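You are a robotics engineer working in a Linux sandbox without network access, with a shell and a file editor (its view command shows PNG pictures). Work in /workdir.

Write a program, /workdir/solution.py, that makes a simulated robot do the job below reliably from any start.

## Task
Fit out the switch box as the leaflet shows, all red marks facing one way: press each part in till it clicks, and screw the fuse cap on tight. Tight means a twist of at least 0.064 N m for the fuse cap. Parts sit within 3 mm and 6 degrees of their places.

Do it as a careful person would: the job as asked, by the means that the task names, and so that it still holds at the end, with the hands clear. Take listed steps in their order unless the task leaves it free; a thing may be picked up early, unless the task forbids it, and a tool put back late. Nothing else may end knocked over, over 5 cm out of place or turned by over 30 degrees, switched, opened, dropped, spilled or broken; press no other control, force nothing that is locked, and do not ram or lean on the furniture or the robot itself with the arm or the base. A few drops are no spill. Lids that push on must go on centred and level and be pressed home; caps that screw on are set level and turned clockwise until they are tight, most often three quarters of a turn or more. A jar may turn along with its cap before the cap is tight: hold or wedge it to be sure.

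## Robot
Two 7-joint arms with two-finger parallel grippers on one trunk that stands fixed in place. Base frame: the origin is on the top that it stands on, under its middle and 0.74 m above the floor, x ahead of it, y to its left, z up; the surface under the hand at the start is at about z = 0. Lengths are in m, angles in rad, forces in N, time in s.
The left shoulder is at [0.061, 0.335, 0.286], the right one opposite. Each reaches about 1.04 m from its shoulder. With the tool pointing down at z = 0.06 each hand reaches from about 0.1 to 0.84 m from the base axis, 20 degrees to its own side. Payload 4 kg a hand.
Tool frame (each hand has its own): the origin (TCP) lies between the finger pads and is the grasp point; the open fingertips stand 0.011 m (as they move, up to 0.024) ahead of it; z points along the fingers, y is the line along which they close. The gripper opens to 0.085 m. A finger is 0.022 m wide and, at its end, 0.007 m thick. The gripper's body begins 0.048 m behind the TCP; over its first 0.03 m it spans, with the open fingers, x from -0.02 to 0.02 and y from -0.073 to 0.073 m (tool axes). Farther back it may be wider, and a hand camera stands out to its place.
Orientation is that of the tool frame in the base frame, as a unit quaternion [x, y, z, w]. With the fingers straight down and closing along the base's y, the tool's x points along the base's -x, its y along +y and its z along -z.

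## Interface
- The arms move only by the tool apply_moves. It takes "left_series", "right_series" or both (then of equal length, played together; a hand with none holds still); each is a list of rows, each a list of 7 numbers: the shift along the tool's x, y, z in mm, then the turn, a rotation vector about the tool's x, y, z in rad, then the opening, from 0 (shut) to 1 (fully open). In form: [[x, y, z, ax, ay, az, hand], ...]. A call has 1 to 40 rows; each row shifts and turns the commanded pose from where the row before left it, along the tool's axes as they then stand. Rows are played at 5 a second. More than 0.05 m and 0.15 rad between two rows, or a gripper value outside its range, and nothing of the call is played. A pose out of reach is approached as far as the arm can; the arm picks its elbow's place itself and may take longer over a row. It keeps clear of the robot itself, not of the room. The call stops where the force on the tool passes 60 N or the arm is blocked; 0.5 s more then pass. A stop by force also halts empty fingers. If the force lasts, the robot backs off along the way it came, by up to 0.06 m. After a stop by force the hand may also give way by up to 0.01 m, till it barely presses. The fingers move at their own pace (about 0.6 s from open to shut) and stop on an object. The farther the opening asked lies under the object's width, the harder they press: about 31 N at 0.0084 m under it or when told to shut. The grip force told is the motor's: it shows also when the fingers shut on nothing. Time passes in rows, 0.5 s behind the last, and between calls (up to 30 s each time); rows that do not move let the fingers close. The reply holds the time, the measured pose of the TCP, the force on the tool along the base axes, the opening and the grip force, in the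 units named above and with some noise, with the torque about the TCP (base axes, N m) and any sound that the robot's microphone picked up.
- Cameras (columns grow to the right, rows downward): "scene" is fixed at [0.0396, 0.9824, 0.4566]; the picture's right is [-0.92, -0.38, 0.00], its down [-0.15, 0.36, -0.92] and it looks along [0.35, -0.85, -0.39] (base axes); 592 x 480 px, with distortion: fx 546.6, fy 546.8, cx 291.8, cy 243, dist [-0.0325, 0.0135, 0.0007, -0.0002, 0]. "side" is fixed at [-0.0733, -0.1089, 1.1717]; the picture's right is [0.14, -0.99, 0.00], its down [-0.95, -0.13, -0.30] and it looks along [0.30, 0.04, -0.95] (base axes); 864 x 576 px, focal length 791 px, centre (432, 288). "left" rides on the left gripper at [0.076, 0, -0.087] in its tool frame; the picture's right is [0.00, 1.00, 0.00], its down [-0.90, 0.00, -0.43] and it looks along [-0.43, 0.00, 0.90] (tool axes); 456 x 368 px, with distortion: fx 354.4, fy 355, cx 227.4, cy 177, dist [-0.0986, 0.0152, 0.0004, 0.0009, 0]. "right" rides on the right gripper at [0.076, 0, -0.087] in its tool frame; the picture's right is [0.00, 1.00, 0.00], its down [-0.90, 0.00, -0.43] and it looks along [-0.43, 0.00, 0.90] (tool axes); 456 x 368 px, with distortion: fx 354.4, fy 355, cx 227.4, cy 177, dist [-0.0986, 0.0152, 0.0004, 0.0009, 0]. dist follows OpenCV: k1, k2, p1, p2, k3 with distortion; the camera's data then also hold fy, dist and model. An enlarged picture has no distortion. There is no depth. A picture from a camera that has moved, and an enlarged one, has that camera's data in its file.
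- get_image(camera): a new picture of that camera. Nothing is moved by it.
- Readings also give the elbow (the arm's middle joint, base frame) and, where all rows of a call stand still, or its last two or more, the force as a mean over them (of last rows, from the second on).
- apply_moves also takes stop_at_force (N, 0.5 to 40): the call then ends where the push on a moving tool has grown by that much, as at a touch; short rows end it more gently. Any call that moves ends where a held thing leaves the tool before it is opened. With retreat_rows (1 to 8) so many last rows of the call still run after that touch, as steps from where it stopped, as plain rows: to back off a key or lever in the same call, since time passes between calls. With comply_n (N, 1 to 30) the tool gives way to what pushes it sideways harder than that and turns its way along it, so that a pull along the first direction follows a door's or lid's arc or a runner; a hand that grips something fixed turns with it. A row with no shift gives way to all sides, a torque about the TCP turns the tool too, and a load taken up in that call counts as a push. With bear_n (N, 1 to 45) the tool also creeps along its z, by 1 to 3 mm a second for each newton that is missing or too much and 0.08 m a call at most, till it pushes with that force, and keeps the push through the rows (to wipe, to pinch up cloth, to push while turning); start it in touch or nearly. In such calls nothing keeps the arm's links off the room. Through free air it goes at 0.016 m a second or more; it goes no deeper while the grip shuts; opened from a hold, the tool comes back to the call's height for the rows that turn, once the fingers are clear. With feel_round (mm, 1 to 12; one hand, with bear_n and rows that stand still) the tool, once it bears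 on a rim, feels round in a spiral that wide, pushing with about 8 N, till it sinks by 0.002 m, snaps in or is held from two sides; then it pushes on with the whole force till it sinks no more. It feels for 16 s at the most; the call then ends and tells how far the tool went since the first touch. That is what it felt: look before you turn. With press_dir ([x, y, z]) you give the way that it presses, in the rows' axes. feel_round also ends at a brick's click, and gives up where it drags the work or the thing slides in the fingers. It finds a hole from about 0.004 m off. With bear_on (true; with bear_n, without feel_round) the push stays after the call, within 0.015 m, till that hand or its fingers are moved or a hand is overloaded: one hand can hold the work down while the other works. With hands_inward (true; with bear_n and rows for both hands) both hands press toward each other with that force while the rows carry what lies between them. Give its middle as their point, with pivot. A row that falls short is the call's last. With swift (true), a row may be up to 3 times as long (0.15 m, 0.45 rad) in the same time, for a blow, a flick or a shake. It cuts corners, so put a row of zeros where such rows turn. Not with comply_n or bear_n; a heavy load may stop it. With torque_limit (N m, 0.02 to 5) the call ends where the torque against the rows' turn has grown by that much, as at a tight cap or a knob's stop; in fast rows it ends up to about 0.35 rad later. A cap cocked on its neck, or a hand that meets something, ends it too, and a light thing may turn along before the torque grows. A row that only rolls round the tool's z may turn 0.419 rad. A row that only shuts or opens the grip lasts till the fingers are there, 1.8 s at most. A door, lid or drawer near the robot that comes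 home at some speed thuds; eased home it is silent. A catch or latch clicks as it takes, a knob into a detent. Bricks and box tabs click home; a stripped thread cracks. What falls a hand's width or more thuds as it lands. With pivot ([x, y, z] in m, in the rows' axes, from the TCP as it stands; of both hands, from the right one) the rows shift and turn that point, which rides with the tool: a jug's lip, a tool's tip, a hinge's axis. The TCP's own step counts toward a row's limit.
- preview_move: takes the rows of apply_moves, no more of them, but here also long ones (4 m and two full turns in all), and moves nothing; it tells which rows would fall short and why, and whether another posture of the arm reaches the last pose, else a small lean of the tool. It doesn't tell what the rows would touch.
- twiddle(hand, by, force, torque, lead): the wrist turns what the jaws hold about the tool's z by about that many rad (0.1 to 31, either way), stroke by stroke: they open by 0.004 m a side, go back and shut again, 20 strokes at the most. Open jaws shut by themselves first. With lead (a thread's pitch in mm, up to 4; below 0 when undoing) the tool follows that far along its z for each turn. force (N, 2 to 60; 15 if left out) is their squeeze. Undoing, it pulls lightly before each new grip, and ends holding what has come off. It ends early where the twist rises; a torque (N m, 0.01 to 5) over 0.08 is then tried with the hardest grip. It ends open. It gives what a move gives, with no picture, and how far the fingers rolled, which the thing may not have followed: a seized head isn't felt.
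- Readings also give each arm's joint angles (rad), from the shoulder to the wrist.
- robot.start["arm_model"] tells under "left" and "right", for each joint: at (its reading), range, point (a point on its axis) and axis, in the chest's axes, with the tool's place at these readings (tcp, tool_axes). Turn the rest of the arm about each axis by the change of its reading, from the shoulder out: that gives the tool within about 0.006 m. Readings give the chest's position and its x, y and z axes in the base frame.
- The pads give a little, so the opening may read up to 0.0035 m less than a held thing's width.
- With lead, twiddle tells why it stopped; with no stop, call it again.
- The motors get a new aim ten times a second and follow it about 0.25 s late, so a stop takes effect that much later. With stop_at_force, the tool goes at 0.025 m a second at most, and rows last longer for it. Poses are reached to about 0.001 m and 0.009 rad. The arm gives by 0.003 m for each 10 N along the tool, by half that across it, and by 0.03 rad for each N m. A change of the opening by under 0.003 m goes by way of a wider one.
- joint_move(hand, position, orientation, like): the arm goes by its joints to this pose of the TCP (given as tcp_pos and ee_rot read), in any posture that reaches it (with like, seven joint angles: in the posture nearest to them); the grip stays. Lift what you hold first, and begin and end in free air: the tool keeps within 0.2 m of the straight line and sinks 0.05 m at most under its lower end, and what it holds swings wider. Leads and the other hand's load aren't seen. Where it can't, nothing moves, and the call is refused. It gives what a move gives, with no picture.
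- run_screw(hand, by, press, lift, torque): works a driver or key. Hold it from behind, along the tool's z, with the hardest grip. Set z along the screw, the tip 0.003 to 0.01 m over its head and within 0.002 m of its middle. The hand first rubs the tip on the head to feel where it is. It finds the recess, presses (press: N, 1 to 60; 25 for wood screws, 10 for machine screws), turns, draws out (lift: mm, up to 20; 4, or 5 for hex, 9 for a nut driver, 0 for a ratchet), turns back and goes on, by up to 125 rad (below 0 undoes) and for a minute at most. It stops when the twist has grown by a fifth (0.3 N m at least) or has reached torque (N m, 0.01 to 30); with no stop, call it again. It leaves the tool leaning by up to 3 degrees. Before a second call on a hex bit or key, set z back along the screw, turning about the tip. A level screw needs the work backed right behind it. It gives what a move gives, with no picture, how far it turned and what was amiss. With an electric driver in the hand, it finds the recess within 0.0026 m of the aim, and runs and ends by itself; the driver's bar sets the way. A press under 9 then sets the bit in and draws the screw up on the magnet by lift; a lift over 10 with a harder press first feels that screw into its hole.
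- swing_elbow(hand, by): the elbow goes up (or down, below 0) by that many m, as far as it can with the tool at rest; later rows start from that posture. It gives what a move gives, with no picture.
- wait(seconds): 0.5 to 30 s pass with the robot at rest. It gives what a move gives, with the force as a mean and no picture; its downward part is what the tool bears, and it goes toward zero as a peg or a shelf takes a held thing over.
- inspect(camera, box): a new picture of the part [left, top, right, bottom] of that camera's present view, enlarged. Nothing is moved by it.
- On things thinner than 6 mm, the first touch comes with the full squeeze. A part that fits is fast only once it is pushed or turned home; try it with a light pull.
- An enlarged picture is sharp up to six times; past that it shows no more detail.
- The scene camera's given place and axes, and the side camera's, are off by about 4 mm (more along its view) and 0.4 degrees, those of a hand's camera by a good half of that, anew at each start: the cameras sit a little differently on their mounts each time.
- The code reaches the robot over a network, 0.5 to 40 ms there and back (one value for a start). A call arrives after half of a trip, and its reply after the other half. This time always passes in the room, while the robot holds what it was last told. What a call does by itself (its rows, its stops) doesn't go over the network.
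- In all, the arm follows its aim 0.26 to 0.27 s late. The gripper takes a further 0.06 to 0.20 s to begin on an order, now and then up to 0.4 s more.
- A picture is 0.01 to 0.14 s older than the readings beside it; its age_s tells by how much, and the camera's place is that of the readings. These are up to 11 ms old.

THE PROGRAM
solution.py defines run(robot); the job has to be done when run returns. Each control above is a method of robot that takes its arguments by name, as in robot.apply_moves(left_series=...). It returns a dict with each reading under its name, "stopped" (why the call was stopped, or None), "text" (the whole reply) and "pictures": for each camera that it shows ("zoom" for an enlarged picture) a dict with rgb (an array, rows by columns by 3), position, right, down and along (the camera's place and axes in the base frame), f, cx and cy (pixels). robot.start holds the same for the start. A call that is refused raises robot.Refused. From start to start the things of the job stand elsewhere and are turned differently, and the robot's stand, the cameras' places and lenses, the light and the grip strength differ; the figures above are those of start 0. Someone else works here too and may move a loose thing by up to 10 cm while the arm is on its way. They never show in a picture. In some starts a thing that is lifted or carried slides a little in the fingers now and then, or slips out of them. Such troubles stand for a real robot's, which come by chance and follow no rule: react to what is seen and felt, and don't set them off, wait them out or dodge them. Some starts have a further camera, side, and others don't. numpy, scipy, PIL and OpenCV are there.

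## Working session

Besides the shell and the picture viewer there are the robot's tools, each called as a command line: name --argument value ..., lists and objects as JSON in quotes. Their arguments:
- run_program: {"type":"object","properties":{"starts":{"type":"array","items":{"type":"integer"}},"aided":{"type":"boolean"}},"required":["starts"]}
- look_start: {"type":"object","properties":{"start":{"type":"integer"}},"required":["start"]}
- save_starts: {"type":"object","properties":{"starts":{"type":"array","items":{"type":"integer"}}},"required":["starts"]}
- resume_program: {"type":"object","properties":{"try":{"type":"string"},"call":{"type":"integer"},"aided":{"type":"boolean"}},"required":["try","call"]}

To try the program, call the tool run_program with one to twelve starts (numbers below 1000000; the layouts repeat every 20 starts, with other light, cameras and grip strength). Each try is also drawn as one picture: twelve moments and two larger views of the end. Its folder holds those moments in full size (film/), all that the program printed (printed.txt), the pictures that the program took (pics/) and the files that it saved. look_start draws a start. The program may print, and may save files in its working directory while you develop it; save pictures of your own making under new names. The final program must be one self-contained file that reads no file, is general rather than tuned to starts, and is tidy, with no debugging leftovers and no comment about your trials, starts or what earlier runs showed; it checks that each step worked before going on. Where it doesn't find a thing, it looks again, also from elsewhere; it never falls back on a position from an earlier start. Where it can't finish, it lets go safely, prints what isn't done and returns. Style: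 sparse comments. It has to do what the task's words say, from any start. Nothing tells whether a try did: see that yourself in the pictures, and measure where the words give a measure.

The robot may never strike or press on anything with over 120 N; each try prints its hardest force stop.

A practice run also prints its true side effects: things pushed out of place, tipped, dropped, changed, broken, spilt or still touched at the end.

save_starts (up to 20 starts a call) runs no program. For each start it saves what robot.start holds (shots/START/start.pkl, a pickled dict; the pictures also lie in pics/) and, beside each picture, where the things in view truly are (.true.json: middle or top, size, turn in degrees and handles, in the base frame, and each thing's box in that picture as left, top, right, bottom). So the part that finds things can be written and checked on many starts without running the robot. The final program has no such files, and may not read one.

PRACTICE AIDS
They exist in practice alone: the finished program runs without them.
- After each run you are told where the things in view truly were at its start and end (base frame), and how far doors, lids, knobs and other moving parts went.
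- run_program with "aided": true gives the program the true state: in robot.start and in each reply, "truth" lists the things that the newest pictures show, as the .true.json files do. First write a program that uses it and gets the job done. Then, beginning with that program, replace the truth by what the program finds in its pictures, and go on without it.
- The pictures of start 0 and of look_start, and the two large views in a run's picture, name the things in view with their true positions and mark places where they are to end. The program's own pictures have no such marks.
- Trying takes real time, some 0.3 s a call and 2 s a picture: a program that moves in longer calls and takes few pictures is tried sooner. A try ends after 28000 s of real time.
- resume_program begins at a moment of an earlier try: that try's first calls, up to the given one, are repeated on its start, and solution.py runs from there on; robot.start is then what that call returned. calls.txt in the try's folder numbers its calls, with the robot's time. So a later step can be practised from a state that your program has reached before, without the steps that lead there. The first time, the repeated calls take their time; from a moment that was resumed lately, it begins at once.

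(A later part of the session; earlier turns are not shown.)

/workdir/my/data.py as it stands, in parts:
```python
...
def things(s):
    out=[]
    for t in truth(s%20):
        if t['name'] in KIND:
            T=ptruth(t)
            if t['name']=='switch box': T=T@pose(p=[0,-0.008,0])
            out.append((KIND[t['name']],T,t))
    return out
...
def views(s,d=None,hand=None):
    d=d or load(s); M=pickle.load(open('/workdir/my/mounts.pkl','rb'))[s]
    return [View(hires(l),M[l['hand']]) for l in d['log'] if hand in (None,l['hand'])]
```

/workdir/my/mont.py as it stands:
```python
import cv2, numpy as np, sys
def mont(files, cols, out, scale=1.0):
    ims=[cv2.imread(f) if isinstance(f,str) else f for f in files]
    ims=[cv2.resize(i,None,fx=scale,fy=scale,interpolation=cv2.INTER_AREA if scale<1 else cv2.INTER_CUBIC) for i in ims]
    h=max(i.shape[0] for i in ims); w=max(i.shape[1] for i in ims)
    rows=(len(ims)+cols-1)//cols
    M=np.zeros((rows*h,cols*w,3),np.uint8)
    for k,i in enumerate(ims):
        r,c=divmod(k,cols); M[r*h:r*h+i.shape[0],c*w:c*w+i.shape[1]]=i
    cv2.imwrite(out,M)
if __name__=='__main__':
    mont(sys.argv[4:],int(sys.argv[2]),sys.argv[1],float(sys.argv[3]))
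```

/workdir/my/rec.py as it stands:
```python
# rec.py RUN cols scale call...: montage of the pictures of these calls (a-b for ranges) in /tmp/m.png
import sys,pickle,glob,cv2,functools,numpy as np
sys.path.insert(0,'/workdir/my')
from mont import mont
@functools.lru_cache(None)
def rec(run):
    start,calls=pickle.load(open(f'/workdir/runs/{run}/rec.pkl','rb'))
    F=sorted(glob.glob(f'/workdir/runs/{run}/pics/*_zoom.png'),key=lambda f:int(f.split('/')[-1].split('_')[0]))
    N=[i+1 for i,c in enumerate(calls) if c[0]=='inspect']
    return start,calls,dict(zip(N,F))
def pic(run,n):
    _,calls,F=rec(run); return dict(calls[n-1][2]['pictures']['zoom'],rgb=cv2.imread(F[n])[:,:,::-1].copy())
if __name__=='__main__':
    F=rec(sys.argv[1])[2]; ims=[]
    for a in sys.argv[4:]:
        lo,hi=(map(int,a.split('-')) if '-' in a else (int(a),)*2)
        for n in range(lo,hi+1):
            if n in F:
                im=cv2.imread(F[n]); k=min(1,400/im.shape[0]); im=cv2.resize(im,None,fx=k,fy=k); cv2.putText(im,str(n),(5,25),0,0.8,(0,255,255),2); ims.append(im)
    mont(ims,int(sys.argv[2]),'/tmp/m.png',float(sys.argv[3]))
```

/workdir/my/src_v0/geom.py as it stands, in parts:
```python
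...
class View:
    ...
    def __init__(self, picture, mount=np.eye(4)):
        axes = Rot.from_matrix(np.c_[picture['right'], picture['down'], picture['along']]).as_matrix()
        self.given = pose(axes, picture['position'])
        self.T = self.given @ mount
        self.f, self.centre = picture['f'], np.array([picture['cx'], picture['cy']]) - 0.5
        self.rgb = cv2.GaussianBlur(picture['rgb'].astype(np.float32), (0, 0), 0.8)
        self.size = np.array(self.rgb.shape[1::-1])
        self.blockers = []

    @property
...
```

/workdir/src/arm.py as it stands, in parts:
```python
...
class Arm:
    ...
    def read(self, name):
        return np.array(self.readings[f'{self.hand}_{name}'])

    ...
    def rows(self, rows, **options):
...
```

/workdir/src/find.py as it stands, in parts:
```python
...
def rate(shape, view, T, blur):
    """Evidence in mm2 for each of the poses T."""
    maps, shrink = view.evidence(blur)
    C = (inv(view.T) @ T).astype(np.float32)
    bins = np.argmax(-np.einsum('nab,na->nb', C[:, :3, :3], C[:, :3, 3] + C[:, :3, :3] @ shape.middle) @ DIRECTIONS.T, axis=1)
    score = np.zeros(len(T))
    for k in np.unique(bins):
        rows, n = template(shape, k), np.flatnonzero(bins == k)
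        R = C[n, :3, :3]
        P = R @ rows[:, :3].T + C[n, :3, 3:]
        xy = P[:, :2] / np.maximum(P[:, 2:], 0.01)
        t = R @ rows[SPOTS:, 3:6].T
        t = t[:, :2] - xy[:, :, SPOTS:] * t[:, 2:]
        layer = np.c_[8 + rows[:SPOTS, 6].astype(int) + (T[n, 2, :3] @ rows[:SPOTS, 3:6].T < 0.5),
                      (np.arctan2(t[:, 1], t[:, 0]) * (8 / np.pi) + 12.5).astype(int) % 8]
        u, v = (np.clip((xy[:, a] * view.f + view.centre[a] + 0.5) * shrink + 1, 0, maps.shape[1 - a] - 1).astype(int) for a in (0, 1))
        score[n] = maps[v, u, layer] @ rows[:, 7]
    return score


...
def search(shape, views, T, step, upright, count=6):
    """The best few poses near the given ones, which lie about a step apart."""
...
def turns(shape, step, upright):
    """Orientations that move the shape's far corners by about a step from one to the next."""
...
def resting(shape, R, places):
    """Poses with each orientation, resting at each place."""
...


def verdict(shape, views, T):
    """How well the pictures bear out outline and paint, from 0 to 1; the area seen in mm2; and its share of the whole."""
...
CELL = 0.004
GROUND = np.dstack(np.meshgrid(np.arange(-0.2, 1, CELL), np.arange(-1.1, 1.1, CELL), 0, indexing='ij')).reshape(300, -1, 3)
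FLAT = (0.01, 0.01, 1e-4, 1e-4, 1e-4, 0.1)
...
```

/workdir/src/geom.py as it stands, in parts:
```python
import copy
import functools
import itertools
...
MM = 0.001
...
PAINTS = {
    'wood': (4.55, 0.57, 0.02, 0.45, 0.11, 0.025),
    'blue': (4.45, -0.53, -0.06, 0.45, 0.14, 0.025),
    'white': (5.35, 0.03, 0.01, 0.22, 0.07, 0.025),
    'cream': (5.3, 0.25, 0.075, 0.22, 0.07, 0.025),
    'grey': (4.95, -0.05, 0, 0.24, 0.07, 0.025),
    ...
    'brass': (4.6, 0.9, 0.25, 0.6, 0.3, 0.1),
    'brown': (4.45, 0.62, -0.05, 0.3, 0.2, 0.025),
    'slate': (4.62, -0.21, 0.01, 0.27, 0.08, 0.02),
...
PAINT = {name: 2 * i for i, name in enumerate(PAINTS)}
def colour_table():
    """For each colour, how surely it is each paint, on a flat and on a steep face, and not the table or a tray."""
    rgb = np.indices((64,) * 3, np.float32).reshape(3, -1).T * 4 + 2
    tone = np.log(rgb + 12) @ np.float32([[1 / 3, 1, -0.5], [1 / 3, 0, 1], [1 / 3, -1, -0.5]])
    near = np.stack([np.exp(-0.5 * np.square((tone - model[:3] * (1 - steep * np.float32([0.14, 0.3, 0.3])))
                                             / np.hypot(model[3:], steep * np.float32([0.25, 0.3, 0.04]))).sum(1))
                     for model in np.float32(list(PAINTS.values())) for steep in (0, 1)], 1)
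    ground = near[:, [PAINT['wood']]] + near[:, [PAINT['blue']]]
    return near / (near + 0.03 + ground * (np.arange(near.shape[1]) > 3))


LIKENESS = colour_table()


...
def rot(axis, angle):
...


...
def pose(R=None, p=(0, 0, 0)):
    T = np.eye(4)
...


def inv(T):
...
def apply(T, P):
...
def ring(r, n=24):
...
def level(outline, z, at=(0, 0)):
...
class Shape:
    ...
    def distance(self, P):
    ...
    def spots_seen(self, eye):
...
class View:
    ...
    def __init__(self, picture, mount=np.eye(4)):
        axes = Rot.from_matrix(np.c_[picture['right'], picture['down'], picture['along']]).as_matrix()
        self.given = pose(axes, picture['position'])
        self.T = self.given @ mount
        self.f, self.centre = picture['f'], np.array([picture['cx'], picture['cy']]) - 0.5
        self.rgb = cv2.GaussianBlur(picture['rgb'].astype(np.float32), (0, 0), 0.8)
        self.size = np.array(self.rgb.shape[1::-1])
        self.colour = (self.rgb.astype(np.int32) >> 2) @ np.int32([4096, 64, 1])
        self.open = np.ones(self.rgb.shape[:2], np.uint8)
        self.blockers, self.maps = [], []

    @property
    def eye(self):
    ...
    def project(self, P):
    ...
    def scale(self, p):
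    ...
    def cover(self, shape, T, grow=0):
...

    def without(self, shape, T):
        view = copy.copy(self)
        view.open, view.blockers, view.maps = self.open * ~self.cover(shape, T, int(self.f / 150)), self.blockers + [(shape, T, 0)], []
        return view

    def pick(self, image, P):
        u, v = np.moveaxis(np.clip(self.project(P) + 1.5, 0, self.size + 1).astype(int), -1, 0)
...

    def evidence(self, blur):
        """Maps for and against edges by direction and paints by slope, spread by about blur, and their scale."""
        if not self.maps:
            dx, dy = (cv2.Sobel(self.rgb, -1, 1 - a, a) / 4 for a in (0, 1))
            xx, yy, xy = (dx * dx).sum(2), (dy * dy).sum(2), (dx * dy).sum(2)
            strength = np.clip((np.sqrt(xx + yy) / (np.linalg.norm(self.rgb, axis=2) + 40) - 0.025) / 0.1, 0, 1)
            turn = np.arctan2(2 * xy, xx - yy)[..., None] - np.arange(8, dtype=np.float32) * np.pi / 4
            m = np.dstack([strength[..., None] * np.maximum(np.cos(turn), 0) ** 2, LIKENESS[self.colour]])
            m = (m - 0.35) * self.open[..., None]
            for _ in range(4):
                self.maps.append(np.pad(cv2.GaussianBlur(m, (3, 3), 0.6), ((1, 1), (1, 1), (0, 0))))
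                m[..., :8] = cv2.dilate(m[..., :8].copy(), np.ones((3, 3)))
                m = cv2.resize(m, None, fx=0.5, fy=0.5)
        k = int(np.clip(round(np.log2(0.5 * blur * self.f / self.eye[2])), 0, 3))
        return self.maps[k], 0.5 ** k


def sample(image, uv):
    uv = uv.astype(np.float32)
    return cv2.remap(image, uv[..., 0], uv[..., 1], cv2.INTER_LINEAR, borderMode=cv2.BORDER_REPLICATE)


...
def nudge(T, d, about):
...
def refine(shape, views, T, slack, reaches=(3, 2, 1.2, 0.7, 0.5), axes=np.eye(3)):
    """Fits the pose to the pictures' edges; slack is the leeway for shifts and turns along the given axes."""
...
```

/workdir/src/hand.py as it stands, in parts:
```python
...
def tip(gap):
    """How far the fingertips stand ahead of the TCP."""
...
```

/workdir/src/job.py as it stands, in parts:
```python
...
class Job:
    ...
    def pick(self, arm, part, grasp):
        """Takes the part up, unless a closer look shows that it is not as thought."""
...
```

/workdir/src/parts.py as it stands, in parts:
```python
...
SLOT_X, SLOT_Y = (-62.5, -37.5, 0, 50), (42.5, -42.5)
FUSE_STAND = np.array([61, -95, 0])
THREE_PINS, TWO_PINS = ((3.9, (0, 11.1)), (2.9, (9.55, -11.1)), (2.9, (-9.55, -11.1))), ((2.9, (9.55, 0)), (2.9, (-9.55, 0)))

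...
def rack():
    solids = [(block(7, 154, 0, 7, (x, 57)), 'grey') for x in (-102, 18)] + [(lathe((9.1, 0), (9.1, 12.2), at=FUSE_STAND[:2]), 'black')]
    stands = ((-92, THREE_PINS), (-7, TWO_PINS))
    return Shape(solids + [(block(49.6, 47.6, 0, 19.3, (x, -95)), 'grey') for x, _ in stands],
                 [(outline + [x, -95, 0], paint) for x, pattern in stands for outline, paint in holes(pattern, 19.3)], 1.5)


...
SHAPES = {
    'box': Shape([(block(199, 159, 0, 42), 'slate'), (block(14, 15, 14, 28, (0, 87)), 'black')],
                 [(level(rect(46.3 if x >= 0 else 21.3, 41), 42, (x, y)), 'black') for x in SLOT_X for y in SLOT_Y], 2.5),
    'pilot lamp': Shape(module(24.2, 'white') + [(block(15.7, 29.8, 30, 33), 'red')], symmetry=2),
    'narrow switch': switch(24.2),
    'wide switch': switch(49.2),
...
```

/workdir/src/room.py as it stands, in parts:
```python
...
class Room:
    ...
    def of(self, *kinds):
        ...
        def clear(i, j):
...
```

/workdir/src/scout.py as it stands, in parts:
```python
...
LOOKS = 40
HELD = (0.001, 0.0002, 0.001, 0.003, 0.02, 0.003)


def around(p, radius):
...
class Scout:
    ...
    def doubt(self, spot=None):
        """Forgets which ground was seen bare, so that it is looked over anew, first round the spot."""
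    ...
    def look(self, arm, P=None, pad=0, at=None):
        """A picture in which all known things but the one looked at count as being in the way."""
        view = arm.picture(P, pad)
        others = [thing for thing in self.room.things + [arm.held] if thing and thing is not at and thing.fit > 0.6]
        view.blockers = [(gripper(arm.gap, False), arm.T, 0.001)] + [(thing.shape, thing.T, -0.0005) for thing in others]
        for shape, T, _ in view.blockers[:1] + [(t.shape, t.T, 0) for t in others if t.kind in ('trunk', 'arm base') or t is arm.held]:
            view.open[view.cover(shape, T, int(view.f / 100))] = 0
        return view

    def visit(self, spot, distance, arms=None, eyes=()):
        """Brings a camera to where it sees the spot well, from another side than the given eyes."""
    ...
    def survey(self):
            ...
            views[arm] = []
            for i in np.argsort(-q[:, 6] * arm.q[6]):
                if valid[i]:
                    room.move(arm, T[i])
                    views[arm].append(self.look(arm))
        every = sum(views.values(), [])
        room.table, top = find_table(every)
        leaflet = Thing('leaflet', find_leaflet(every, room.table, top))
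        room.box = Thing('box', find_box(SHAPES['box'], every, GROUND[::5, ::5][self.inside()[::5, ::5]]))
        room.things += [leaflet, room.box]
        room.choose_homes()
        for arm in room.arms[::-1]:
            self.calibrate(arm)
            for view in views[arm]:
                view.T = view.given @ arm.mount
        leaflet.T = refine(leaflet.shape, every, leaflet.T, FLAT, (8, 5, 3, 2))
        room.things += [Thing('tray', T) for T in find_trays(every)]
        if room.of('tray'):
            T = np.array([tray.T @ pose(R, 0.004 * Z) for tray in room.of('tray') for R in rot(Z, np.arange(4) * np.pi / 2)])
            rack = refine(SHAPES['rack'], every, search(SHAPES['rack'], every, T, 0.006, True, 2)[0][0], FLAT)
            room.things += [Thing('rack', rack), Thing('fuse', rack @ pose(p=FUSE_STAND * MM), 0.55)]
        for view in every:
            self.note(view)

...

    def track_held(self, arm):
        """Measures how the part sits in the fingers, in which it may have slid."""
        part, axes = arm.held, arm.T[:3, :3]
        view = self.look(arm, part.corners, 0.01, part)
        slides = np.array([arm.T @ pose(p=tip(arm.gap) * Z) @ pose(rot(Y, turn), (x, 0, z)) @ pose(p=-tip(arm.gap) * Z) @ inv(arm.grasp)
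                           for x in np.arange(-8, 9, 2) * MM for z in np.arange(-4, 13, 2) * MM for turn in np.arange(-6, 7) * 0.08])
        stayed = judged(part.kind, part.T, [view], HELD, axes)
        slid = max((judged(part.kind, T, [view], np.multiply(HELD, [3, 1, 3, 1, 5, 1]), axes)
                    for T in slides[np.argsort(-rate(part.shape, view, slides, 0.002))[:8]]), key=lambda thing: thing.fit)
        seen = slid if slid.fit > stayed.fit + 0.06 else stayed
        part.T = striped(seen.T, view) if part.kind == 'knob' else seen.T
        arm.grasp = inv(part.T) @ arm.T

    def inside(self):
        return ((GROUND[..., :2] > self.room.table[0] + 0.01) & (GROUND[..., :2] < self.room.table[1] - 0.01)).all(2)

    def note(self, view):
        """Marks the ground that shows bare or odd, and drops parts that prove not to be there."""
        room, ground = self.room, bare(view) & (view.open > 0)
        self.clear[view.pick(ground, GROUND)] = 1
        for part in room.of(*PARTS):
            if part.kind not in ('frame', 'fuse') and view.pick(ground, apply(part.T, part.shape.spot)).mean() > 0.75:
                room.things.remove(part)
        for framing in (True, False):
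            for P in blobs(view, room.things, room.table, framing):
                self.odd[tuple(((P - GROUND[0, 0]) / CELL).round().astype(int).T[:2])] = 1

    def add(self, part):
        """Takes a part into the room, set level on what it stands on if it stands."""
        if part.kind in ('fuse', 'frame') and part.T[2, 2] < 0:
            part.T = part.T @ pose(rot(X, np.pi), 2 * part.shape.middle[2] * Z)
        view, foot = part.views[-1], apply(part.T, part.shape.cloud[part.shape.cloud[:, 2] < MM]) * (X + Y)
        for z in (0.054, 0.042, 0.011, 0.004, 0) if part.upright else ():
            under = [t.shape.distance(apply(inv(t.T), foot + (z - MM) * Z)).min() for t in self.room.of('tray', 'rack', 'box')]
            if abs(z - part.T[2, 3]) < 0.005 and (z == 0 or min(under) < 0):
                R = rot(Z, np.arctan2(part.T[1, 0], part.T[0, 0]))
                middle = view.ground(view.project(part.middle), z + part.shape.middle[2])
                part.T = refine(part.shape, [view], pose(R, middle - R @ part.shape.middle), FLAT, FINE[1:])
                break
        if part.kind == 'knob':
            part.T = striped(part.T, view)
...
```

View /tmp/m.png

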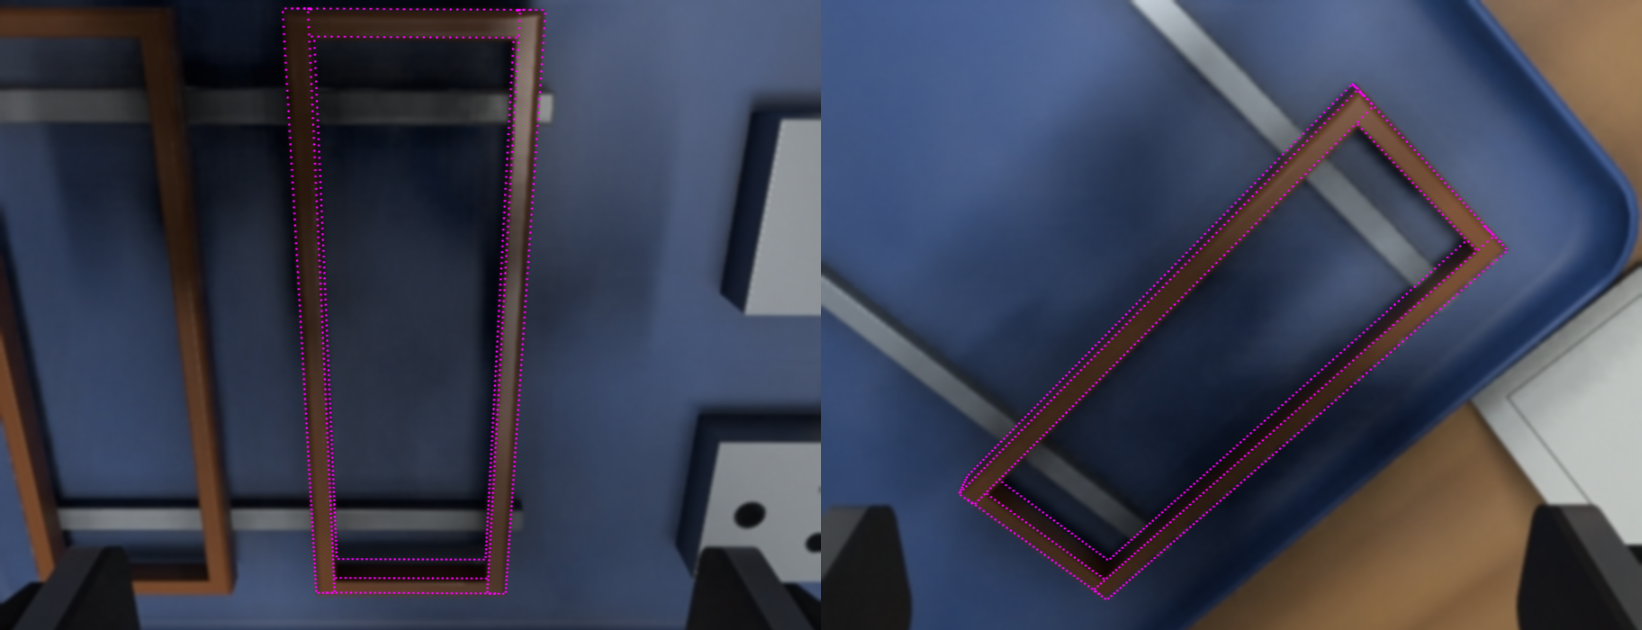

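```bash
cd /workdir/my && python3 - <<'E'
from data import *
for s in range(20):
    th=things(s)
    fr=[(t['centre'],t['yaw'],t['foot_top_z'][0],t.get('tilt')) for k,T,t in th if k=='frame']
    fu=[(t['centre'],t['foot_top_z'][0],t.get('tilt')) for k,T,t in th if k=='fuse']
    odd=[(k,t['tilt'],t['foot_top_z'][0]) for k,T,t in th if t.get('tilt',0)>2]
    print(s,len(th),[(round(c[0]*1e3),round(c[1]*1e3),y,z) for c,y,z,_ in fr],[(round(c[0]*1e3),round(c[1]*1e3),z) for c,z,_ in fu],odd, [(k,t['foot_top_z'][0]) for k,T,t in th if k in('adaptor','night lamp')])
E
```

```text
0 16 [(380, -271, -89.0, 0.011), (465, -270, -89.0, 0.011)] [(272, -378, 0.004)] [('night lamp', 47, -0.007)] [('night lamp', -0.007), ('adaptor', 0.0)]
1 15 [(386, -180, -90.0, 0.011), (471, -180, -90.0, 0.011)] [] [('night lamp', 38, -0.006)] [('night lamp', -0.006), ('adaptor', 0.0)]
2 15 [(336, -280, -90.0, 0.011), (421, -280, -90.0, 0.011)] [] [] [('night lamp', 0.0), ('adaptor', 0.0)]
3 16 [(386, -230, -90.0, 0.011), (471, -230, -90.0, 0.011)] [(276, -335, 0.004)] [('night lamp', 12, 0.0), ('adaptor', 9, 0.001)] [('night lamp', 0.0), ('adaptor', 0.001)]
4 16 [(358, -241, -85.0, 0.011), (443, -234, -85.0, 0.011)] [(258, -355, 0.004)] [] [('night lamp', 0.004), ('adaptor', 0.004)]
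5 16 [(368, -222, -86.0, 0.011), (452, -217, -86.0, 0.011)] [(265, -334, 0.004)] [('night lamp', 90, 0.0), ('adaptor', 90, 0.0)] [('night lamp', 0.0), ('adaptor', 0.0)]
6 16 [(386, -330, -90.0, 0.011), (471, -330, -90.0, 0.011)] [(276, -435, 0.004)] [] [('night lamp', 0.004), ('adaptor', 0.0)]
7 15 [(350, -134, -90.0, 0.011), (435, -133, -90.0, 0.011)] [] [] [('night lamp', 0.0), ('adaptor', 0.0)]
8 16 [(386, -330, -90.0, 0.011), (471, -330, -90.0, 0.011)] [(276, -435, 0.004)] [] [('night lamp', 0.0), ('adaptor', 0.0)]
9 16 [(386, -230, -90.0, 0.011), (471, -230, -90.0, 0.011)] [(276, -335, 0.004)] [] [('night lamp', 0.004), ('adaptor', 0.0)]
10 16 [(386, -230, -90.0, 0.011), (471, -230, -90.0, 0.011)] [(276, -335, 0.004)] [] [('night lamp', 0.0), ('adaptor', 0.004)]
11 15 [(365, -359, -87.0, 0.011), (450, -354, -87.0, 0.011)] [] [] [('night lamp', 0.0), ('adaptor', 0.004)]
12 16 [(386, -230, -90.0, 0.011), (471, -230, -90.0, 0.011)] [(276, -335, 0.004)] [] [('night lamp', 0.0), ('adaptor', 0.0)]
13 16 [(386, -230, -90.0, 0.011), (471, -230, -90.0, 0.011)] [(276, -335, 0.004)] [('adaptor', 10, -0.001)] [('night lamp', 0.0), ('adaptor', -0.001)]
14 16 [(361, -211, -88.0, 0.011), (446, -208, -88.0, 0.011)] [(255, -320, 0.004)] [] [('night lamp', 0.0), ('adaptor', 0.0)]
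15 16 [(366, -292, -90.0, 0.011), (451, -292, -90.0, 0.011)] [(256, -397, 0.004)] [('narrow switch', 84, -0.002)] [('night lamp', 0.0), ('adaptor', 0.0)]
16 15 [(386, -230, -90.0, 0.011), (471, -230, -90.0, 0.011)] [] [] [('night lamp', 0.0), ('adaptor', 0.004)]
17 16 [(363, -277, -88.0, 0.011), (448, -273, -88.0, 0.011)] [(258, -386, 0.004)] [('night lamp', 90, 0.004)] [('night lamp', 0.004), ('adaptor', 0.0)]
18 15 [(336, -480, -90.0, 0.011), (421, -480, -90.0, 0.011)] [] [('narrow switch', 84, -0.002), ('adaptor', 11, 0.002)] [('night lamp', 0.0), ('adaptor', 0.002)]
19 16 [(386, -230, -90.0, 0.011), (471, -230, -90.0, 0.011)] [(276, -335, 0.004)] [] [('night lamp', 0.0), ('adaptor', 0.0)]
```

```bash
cd /workdir && cp -r src my/src_v2 && python3 - <<'E'
import re
def sub(f,a,b):
    s=open(f).read(); assert s.count(a)==1,(f,a,s.count(a)); open(f,'w').write(s.replace(a,b))
g='src/geom.py'
s=open(g).read()
i=s.index('    def evidence(self, blur):'); j=s.index('def sample(image, uv):')
s=s[:i]+'''    @functools.lru_cache(10)
    def evidence(self):
        """Maps at four scales that speak for edges by direction and for paints by slope."""
        dx, dy = (cv2.Sobel(self.rgb, -1, 1 - a, a) / 4 for a in (0, 1))
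        xx, yy, xy = (dx * dx).sum(2), (dy * dy).sum(2), (dx * dy).sum(2)
        strength = np.clip((np.sqrt(xx + yy) / (np.linalg.norm(self.rgb, axis=2) + 40) - 0.025) / 0.1, 0, 1)
        turn = np.arctan2(2 * xy, xx - yy)[..., None] - np.arange(8, dtype=np.float32) * np.pi / 4
        m, maps = np.dstack([np.uint8(255 * strength[..., None] * np.maximum(np.cos(turn), 0) ** 2), PAINT_BYTES[self.colour]]), []
        m[self.open == 0] = NEUTRAL
        for _ in range(4):
            maps.append(np.pad(cv2.GaussianBlur(m, (3, 3), 0.6), ((1, 1), (1, 1), (0, 0)), constant_values=NEUTRAL))
            m[..., :8] = cv2.dilate(m[..., :8].copy(), np.ones((3, 3)))
            m = cv2.resize(m, None, fx=0.5, fy=0.5)
        return maps


'''+s[j:]
open(g,'w').write(s)
sub(g,'''    near = np.stack([np.exp(-0.5 * np.square((tone - model[:3] * (1 - steep * np.float32([0.14, 0.3, 0.3])))
                                             / np.hypot(model[3:], steep * np.float32([0.25, 0.3, 0.04]))).sum(1))
                     for model in np.float32(list(PAINTS.values())) for steep in (0, 1)], 1)
    ground = near[:, [PAINT['wood']]] + near[:, [PAINT['blue']]]
    return near / (near + 0.03 + ground * (np.arange(near.shape[1]) > 3))


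LIKENESS = colour_table()
''','''    table = np.empty((len(rgb), 2 * len(PAINTS)), np.float32)
    for k, (model, steep) in enumerate(itertools.product(np.float32(list(PAINTS.values())), (0, 1))):
        mean, spread = model[:3] * (1 - steep * np.float32([0.14, 0.3, 0.3])), np.hypot(model[3:], steep * np.float32([0.25, 0.3, 0.04]))
        table[:, k] = np.exp(-0.5 * np.square((tone - mean) / spread).sum(1))
    ground = table[:, PAINT['wood']] + table[:, PAINT['blue']]
    for k, near in enumerate(table.T):
        near /= near + 0.03 + ground * (k > 3)
    return table


LIKENESS = colour_table()
PAINT_BYTES, NEUTRAL = np.uint8(255 * LIKENESS), 89
''')
sub(g,"        self.blockers, self.maps = [], []\n","        self.blockers = []\n")
sub(g,'''    def without(self, shape, T):
        view = copy.copy(self)
        view.open, view.blockers, view.maps = self.open * ~self.cover(shape, T, int(self.f / 150)), self.blockers + [(shape, T, 0)], []
        return view

''','')
sub(g,"import copy\n","")
sub(g,"'brown': (4.45, 0.62, -0.05, 0.3, 0.2, 0.025)","'brown': (4.3, 0.62, -0.05, 0.36, 0.2, 0.025)")
f='src/find.py'
sub(f,"    maps, shrink = view.evidence(blur)\n","    halvings = int(np.clip(round(np.log2(0.5 * blur * view.f / view.eye[2])), 0, 3))\n    maps, shrink = view.evidence()[halvings], 0.5 ** halvings\n")
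sub(f,"score[n] = maps[v, u, layer] @ rows[:, 7]","score[n] = (maps[v, u, layer] @ rows[:, 7] - NEUTRAL * rows[:, 7].sum()) / 255")
sub('src/parts.py',"FUSE_STAND = np.array([61, -95, 0])\n","RACK_PLACES = (('fuse', (61, -95, 0)), ('frame', (-42, 15, 7)), ('frame', (-42, 100, 7)))\n")
sub('src/parts.py',"at=FUSE_STAND[:2]","at=RACK_PLACES[0][1][:2]")
E
cat my/t12.py; cat my/t20.py
```

```text
from data import *
from see import *
from collections import defaultdict
L=sum([pickle.load(open(f'id_{f}.pkl','rb')) for f in sys.argv[1:]],[])
print(len(L),'time',sum(l[10] for l in L))
for k in PARTS:
    g=[l[3] for l in L if l[2]==k and l[4]]; b=sorted([round(l[3],2) for l in L if l[2]==k and not l[4]])[::-1]
    print(f'{k:17s}',len(g),np.percentile(g,[0,10,50,90]).round(2) if g else '', 'wrong',len(b),np.array(b[:5]))
for s in sorted({l[0] for l in L}):
    miss=[k for k,T,t in things(s) if k!='box' and not any(l[0]==s and l[2]==k and l[4] and l[3]>0.75 for l in L)]
    print(s,sum(l[0]==s for l in L),miss,end='; ')
ims=[]
for l in sorted([l for l in L if not l[4]],key=lambda l:-l[3])[:40]+sorted([l for l in L if l[4]],key=lambda l:l[3])[:20]:
    im=l[11]; k=190/max(im.shape[:2]); im=cv2.resize(im,None,fx=k,fy=k,interpolation=cv2.INTER_AREA); c=np.zeros((190,190,3),np.uint8); c[:im.shape[0],:im.shape[1]]=im[:190,:190]
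    for j,tx in enumerate([f"{l[0]} {l[2]} {l[3]:.2f}",f"{l[5][:8]} {l[6]*1000:.0f} {l[7]:.0f} {l[8]:.0f}/{l[9]}"]): cv2.putText(c,tx,(2,[12,185][j]),0,0.45,(0,255,0) if l[4] else (0,255,255),1,cv2.LINE_AA)
    ims.append(c)
mont(ims,10,'m1.png',1)
# planner alone, on true poses
import sys,time
from data import *
from job import *
BIG=pickle.load(open('/workdir/my/big.pkl','rb'))
class R: pass
def mkjob(s):
    r=R(); r.start=pickle.load(open(f'/workdir/shots/{s%20}/start.pkl','rb'))
    job=Job(r); room=job.room; room.table,found=BIG[s]
    room.things+=[Thing(k,T) for k,T in found if k!='box']
    for k,T,t in things(s):
        if t['tilt']>0:
            Rm=rot(Z,np.radians(t['yaw']))@rot(Y if k=='narrow switch' else X,np.radians(t['tilt'])*(-1 if s==37 else 1)); T=pose(Rm,np.array(t['centre'])-Rm@SHAPES[k].middle)
        room.things.append(Thing(k,T))
    if not room.of('fuse'): room.things.append(Thing('fuse',room.of('rack')[0].T@pose(p=FUSE_STAND*MM)))
    room.box=room.of('box')[0]; room.choose_homes(); return job
if __name__=='__main__':
  for s in map(int,sys.argv[1:]) if sys.argv[1:] else SETS:
    job=mkjob(s); room=job.room; out=[]; t0=time.time()
    for kind,seat,entry in STEPS:
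        seat=np.array(seat)*MM
        if not room.of(kind): out.append(f'{kind}: none'); continue
        part=room.of(kind)[0]
        for rep in range(4):
            plan=job.planner.transfer(part,*job.goals(kind,seat),True)
            d=lambda p:f"{p[0].hand[0]} c{p[3]:.1f} lean{np.degrees(np.arccos(-p[1][2,2])):.0f} tilt{np.degrees(np.arccos(min(1,-(part.T@p[1])[2,2]))):.0f}"
            if plan: 
                room.active=plan[0]
                if plan[3]>1.8 or rep or not part.upright: out.append(f'{kind}: '+d(plan))
                break
            st=job.planner.transfer(part,*job.planner.stages(part,np.eye(3)[None]),False)
            if not st: st=job.planner.transfer(part,*job.planner.stages(part,rot(np.array([X,-X,Y,-Y]),np.pi/2)),False); out.append('side')
            if not st: out.append(f'{kind}: NOWAY {part.middle}'); break
            out.append(f'{kind} {part.middle[:2].round(2)} STAGE {d(st)} {st[2][:2,3].round(2)}'); part.T=st[2]; room.active=st[0]
        room.things.remove(part); sh=part.shape
        room.box.shape=Shape(room.box.shape.solids+[(p+seat/MM,c) for p,c in sh.solids],room.box.shape.marks+[(p+seat/MM,c) for p,c in sh.marks],2)
    print(s%20,round(time.time()-t0),'s homes',[a.home[0][:2,3].round(2).tolist() for a in room.arms],'\n   ','\n    '.join(out),flush=True)
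```

```bash
cd /workdir && cat > src/see.py <<'E'
from hand import *

PARTS = {'pilot lamp': 1, 'narrow switch': 2, 'three-pin socket': 1, 'fan regulator': 1, 'fuse holder': 1, 'two-pin socket': 1,
         'wide switch': 1, 'frame': 2, 'fuse': 1, 'knob': 1, 'fuse cap': 1, 'adaptor': 1, 'night lamp': 1}
FREE = (0.004, 0.004, 0.004, 0.15, 0.15, 0.15)
LEVEL = (0.004, 0.004, 0.003, 1e-4, 1e-4, 0.1)
FINE = (2, 1.2, 0.7, 0.5)


class Thing:
    def __init__(self, kind, T, fit=1.0, views=()):
        self.kind, self.shape, self.T, self.fit, self.views = kind, SHAPES[kind], T, fit, list(views)
        self.sure = fit > (0.9, 0.78 if self.upright else 1, 0.68, 0.63)[len(views)]
        self.worth, self.looks, self.failed = 0, 0, []

    @property
    def middle(self):
        return apply(self.T, self.shape.middle)

    @property
    def corners(self):
        return apply(self.T, self.shape.corners)

    @property
    def upright(self):
        return self.T[2, 2] > 0.996

    @property
    def solid(self):
        return self.sure or self.fit > 0.62

    def failures(self, arm, G):
        """How often a grasp like each of G has gone wrong with this arm."""
        return sum((np.abs(self.T @ G - T)[:, :3, :3].max((1, 2)) < 0.3) * 1.0 for by, T in self.failed if by is arm)


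def judged(kind, T, views, slack, axes=np.eye(3)):
    """The thing of this kind that fits the pictures best near pose T. A frame's brown is too like wood to count in full."""
    T = refine(SHAPES[kind], views, T, slack, FINE, axes)
    fit, area, share = verdict(SHAPES[kind], views, T)
    fit *= 1.17 if kind == 'frame' else 1
    thing = Thing(kind, T, fit * min(1, 0.4 + 0.7 * share), views)
    thing.worth = (fit - 0.55) * area
    return thing


def bare(view):
    wood, blue, brown = (LIKENESS[view.colour, PAINT[p]] for p in ('wood', 'blue', 'brown'))
    seam = np.minimum(*(cv2.dilate(m, np.ones((5, 5))) for m in (wood, blue))) > 0.5
    return seam | (wood + blue > 0.3) & (brown < 0.7)


def unclaimed(view, things):
    free = view.open > 0
    for thing in things:
        if thing.kind != 'tray':
            margin = 0.015 if thing.kind in ('leaflet', 'trunk', 'arm base') else 0.003
            claimed = view.cover(thing.shape, thing.T, 1 + int(margin * view.f / view.eye[2]))
            if thing.kind == 'rack':
                claimed &= np.max([LIKENESS[view.colour, PAINT[p]] for p in ('cream', 'red', 'green', 'yellow', 'brown')], 0) < 0.95
            free &= ~claimed
    return free


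def novelty(shape, T, view, free):
    i, area = shape.spots_seen(apply(inv(T), view.eye))
    return view.pick(free, apply(T, shape.spot[i])) @ area / max(area.sum(), 1)


def blobs(view, free, framing):
    """Points, a little above the ground, of each patch of the free pixels that is frame-coloured, or else not bare."""
    size = int(np.clip(0.003 * view.f / view.eye[2], 2, 9))
    odd = ~bare(view) & free & ((LIKENESS[view.colour, PAINT['brown']] > 0.7) == framing)
    odd = cv2.morphologyEx(np.uint8(odd), cv2.MORPH_OPEN, np.ones((size, size)))
    _, label = cv2.connectedComponents(cv2.dilate(odd, np.ones((size * (12 if framing else 1),) * 2)))
    label *= odd
    for k in 1 + np.argsort(-np.bincount(label.ravel())[1:]):
        P = view.ground(np.argwhere(label == k)[:, ::-1].astype(float), 0.015)
        if len(P) / view.scale(P.mean(0)) ** 2 > (300 if framing else 50) * MM ** 2:
            yield P


def guesses(views, P, kinds, upright, floor):
    """Kinds and poses of what shows at the points P, the likeliest first."""
    found, view = [], views[-1]
    for kind in kinds:
        shape, step = SHAPES[kind], 0.003 if kind == 'fuse' else 0.005
        places = view.ground(view.project(P), floor + shape.middle[2]) * (X + Y) + floor * Z
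        if kind == 'frame':
            places = (places[::len(P) // 100 + 1, None] + np.r_[level(ring(0.027, 16), 0), level(ring(0.027, 16), 0.009)]).reshape(-1, 3)
        places = np.unique((places / [step, step, MM]).round(), axis=0) * [step, step, MM]
        standing = upright or kind == 'frame'
        T, score = search(shape, views, resting(shape, turns(shape, step, standing), places[::len(places) // 1500 + 1]), step, standing)
        found += [(s / shape.radius, kind, guess) for s, guess in zip(score, T)]
    return [guess[1:] for guess in sorted(found, key=lambda guess: -guess[0])]


def identify(views, P, kinds, free, earlier=(), floor=0.002):
    """The thing that best explains the free pixels at the points P, standing if it can be; None if there is none."""
    def new(kind, T):
        return novelty(SHAPES[kind], T, views[-1], free) > 0.3

    best = None
    for upright, slack in ((True, LEVEL), (False, FREE)):
        starts = itertools.islice((guess for guess in guesses(views, P, kinds, upright, floor) if new(*guess)), 10)
        things = [thing for thing in (judged(*guess, views, slack) for guess in starts) if new(thing.kind, thing.T)]
        for thing in earlier:
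            if thing.upright == upright:
                things.append(judged(thing.kind, thing.T, views, slack))
                things[-1].worth += 0.03 * abs(things[-1].worth)
        if things:
            top = max(things, key=lambda thing: thing.worth)
            if top.shape.symmetry == 1:
                things += [judged(top.kind, top.T @ pose(rot(Z, k * np.pi / 2)), views, slack) for k in (1, 2, 3)]
            top = max(things, key=lambda thing: thing.worth)
            best = top if not best or top.fit > best.fit + 0.03 else best
        if best and best.fit > 0.8:
            break
    return best


def striped(T, view):
    """The knob's pose turned to where its red stripe points."""
    face = np.c_[np.mgrid[-13:13:0.2, -13:13:0.2].reshape(2, -1).T * MM, np.full(130 ** 2, 0.0169)]
    red = face[LIKENESS[view.pick(view.colour, apply(T, face)), PAINT['red']] > 0.5, :2]
    if len(red) < 300:
        return T
    axis = np.linalg.eigh(np.cov(red.T))[1][:, 1]
    x, y = axis * np.sign(axis @ red.mean(0))
    return T @ pose(rot(Z, np.arctan2(-x, y)))


def twins(shape, T, fine=False):
    """The poses in which the shape looks as at T."""
    n = 360 if fine and shape.symmetry > 2 else shape.symmetry
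    return np.array([T @ pose(R) for R in rot(Z, np.arange(n) * 2 * np.pi / n)])
E
python3 - <<'E'
s=open('/workdir/src/scout.py').read()
i=s.index('    def track_held(self, arm):')
s=s[:i]+'''    def track_held(self, arm):
        """Corrects the grasp if the part has sunk or swung in the fingers. One camera can't tell slides along its view."""
        part, tool = arm.held, arm.T
        view = self.look(arm, part.corners, 0.012, part)
        axes = np.c_[np.cross(tool[:3, 1], Z), tool[:3, 1], Z]
        axes, pads = Rot.from_matrix(axes).as_matrix(), apply(tool, (tip(arm.gap) - 0.004) * Z)
        slides = np.array([[aside * MM, 0, -drop * MM, 0, turn, 0] for aside in (0, -3, 3) for drop in range(-6, 13) for turn in np.arange(-9, 10) * 0.06])
        T = np.array([nudge(part.T, np.kron(np.eye(2), axes) @ slide, pads) for slide in slides])
        likeliest = np.argsort(-rate(part.shape, view, T, 0.002).reshape(3, -1))
        tries = [(part.T, 0)] + [(T.reshape(3, -1, 4, 4)[k, i], 0.07 + 0.07 * (k > 0)) for k in range(3) for i in likeliest[k, :3]]
        seen = max(((judged(part.kind, T, [view], HELD, axes), doubt) for T, doubt in tries), key=lambda t: t[0].fit - t[1])[0]
        if np.linalg.norm(seen.corners - part.corners, axis=1).max() > SLID:
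            part.T = seen.T
        if part.kind == 'knob':
            part.T = striped(part.T, view)
        arm.grasp = inv(part.T) @ tool

    def inside(self, P):
        return ((P[..., :2] > self.room.table[0] + 0.02) & (P[..., :2] < self.room.table[1] - 0.02)).all(-1)

    def missing(self):
        return [kind for kind, count in self.wanted.items() if sum(part.sure for part in self.room.of(kind)) < count]

    def kinds(self, framing):
        """What an unknown thing may be. The fuse is too plain to be looked for unless it is missing."""
        return [kind for kind, count in self.wanted.items()
                if count and (kind == 'frame') == framing and (kind != 'fuse' or kind in self.missing())]

    def fresh(self, view, framing):
        """The patches in the view that nothing known explains and where no other view showed bare ground."""
        for P in blobs(view, unclaimed(view, self.room.things), framing):
            inside = self.inside(P)
            if inside.mean() > 0.5:
                covered = np.unique(np.c_[cells(view.ground(view.project(P[inside]), FLOOR))], axis=0)
                if framing or (self.clear[tuple(covered.T)] == 0).sum() > 2:
                    yield P[inside]

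    def note(self, view):
        """Marks the ground that shows bare or odd, and drops parts that prove not to be there."""
        ground = bare(view) & (view.open > 0)
        for part in self.room.of(*PARTS):
            if part.kind not in ('frame', 'fuse') and view.pick(ground, apply(part.T, part.shape.spot)).mean() > 0.75:
                self.forget(part)
        size = int(0.005 * view.f / view.eye[2]) | 1
        self.clear[view.pick(cv2.erode(np.uint8(ground), np.ones((size, size))), GROUND + FLOOR * Z) > 0] = 1
        for P in self.fresh(view, False):
            self.odd[cells(P)] = 1

    def forget(self, part):
        if part in self.room.things:
            self.room.things.remove(part)
        if part.sure:
            self.doubt(part.middle)
        else:
            self.clear[cells(part.middle + level(ring(0.004, 6), 0) * np.arange(5)[:, None, None])] = 1

    def settled(self, part):
        """The part set level on what it stands on, if it stands."""
        if part.kind in ('fuse', 'frame') and part.T[2, 2] < 0:
            part.T = part.T @ pose(rot(X, np.pi), 2 * part.shape.middle[2] * Z)
        view, shape, found = part.views[-1], part.shape, []
        R = rot(Z, np.arctan2(part.T[1, 0], part.T[0, 0]))
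        for z in (0.054, 0.042, 0.023, 0.011, 0.004, 0) if part.upright else ():
            T = pose(R, view.ground(view.project(part.middle), z + shape.middle[2]) - R @ shape.middle)
            foot = apply(T, shape.cloud[shape.cloud[:, 2] < MM] - MM * Z)
            if abs(z - part.T[2, 3]) < 0.012 and (z == 0 or min(t.shape.distance(apply(inv(t.T), foot)).min() for t in self.room.of('tray', 'rack', 'box')) < 0):
                found.append(judged(part.kind, T, part.views, FLAT))
        part = next((thing for thing in found if thing.fit > max(t.fit for t in found + [part]) - 0.06), part)
        if part.kind == 'knob':
            part.T = striped(part.T, view)
        return part

    def make_out(self, views, P, kinds, earlier=()):
        part = identify(views, P, kinds, unclaimed(views[-1], self.room.things), earlier)
        return part and self.settled(part)

    def scan(self, arm):
        """Looks at the ground under the camera and, while parts are missing, makes out whatever is new on it."""
        room, view = self.room, self.look(arm)
        self.note(view)
        whole = cv2.erode(np.uint8(~view.cover(*view.blockers[0][:2], int(view.f / 100))), np.ones((9, 9)), borderValue=0)
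        self.interest[view.pick(cv2.erode(whole * view.open, np.ones((45, 45)), borderValue=0), GROUND) > 0] *= 0.2
        for framing in (True, False):
            for P in self.fresh(view, framing):
                if not set(self.missing()) & set(self.kinds(framing)) or not framing and not view.pick(whole, P).all():
                    continue
                close, area = view if framing else self.look(arm, P, 0.03), view.scale(P.mean(0)) ** -2
                for _ in range(3):
                    part = self.make_out([close], P, self.kinds(framing))
                    if not part or part.fit < 0.45:
                        break
                    room.things.append(part)
                    P = P[~close.pick(close.cover(part.shape, part.T, int(close.f / 150)), P)]
                    if not part.solid or len(P) * area < (300 if framing else 100) * MM ** 2:
                        break

    def examine(self, arm, part):
        """Looks closely at a part and puts what is really there in its place, if anything is."""
        view, framing = self.look(arm, part.corners, 0.02, part), part.kind == 'frame'
        self.room.things.remove(part)
        P = apply(part.T, part.shape.spot) if framing else around(part.middle, 0.015)
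        seen = self.make_out([view], P, self.kinds(framing), [part])
        if not seen.sure and part.views:
            both = self.make_out(part.views[-2:] + [view], P, self.kinds(framing), [part, seen])
            if both.fit > min(seen.fit - 0.1, 0.62) and verdict(both.shape, [view], both.T)[0] > 0.5:
                seen = both
        if seen.fit < 0.52:
            self.forget(part)
            return None
        if seen.kind == part.kind:
            seen.T = min(twins(seen.shape, seen.T, True), key=lambda T: np.abs(T - part.T).sum())
        seen.failed, seen.looks = part.failed, part.looks + 1
        self.room.things.append(seen)
        return seen

    def unknown(self):
        """For each ground cell, how much it is worth a look."""
        unknown = np.uint8(self.inside(GROUND) & (self.clear == 0))
        for thing in self.room.things:
            if thing.kind != 'tray':
                for points, _ in thing.shape.solids:
                    hull = cv2.convexHull(np.int32(cells(apply(thing.T, points * MM))[::-1]).T.copy())
                    cv2.polylines(cv2.fillConvexPoly(unknown, hull, 0), [hull], True, 0, 5)
        return cv2.morphologyEx(unknown, cv2.MORPH_OPEN, np.ones((2, 2))) * self.interest

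    def seek(self, kind=None):
        """Looks about till all parts are known for sure, though not for long once the given kind is."""
        room = self.room
        for look in range(LOOKS):
            missing = self.missing()
            if not missing:
                room.things = [thing for thing in room.things if thing.sure]
            if not missing or look > 8 and any(part.sure for part in room.of(kind)):
                return
            unknown = self.unknown()
            odd, unseen = (cv2.GaussianBlur(m, (0, 0), 6) * 72 * np.pi for m in (unknown * self.odd, unknown))
            unsure = [part for part in room.of(*PARTS) if not part.sure and part.looks < 4]
            part = max(unsure, key=lambda part: part.fit + 0.2 * (part.kind in missing), default=None)
            if part and (odd.max() < 5 or part.kind in missing):
                arm = self.visit(part.middle, 0.3 if part.kind == 'frame' else 0.25, eyes=[view.eye for view in part.views])
                self.examine(arm, part)
                self.scan(arm)
            elif unseen.max() > 5:
                spot = GROUND.reshape(-1, 3)[np.argmax(odd if odd.max() >= 5 else unseen)]
                self.interest[np.linalg.norm(GROUND - spot, axis=2) < 0.06] *= 0.3
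                self.scan(self.visit(spot, 0.34))
            else:
                room.things = [thing for thing in room.things if thing.kind not in PARTS]
                self.doubt()
'''
s=s.replace('''HELD = (0.001, 0.0002, 0.001, 0.003, 0.02, 0.003)
''','''HELD = (0.0001, 0.0002, 0.002, 0.003, 0.03, 0.003)
SLID = 0.0025
FLOOR = 0.004


def cells(P):
    return tuple(np.moveaxis(((P - GROUND[0, 0]) / CELL)[..., :2].round().astype(int).clip(0, np.array(GROUND.shape[:2]) - 1), -1, 0))
''')
s=s.replace("if thing and thing is not at and thing.fit > 0.6]","if thing and thing is not at and thing.solid]")
s=s.replace("GROUND[::5, ::5][self.inside()[::5, ::5]]","GROUND[::5, ::5][self.inside(GROUND[::5, ::5])]")
s=s.replace("room.things += [Thing('rack', rack), Thing('fuse', rack @ pose(p=FUSE_STAND * MM), 0.55)]","room.things += [Thing('rack', rack)] + [Thing(kind, rack @ pose(p=np.multiply(at, MM)), 0.6) for kind, at in RACK_PLACES]")
open('/workdir/src/scout.py','w').write(s)
E
sed -i "s/pose(p=FUSE_STAND\*MM)/pose(p=np.array(RACK_PLACES[0][1])*MM)/" my/t20.py
```

```text
(no output)
```

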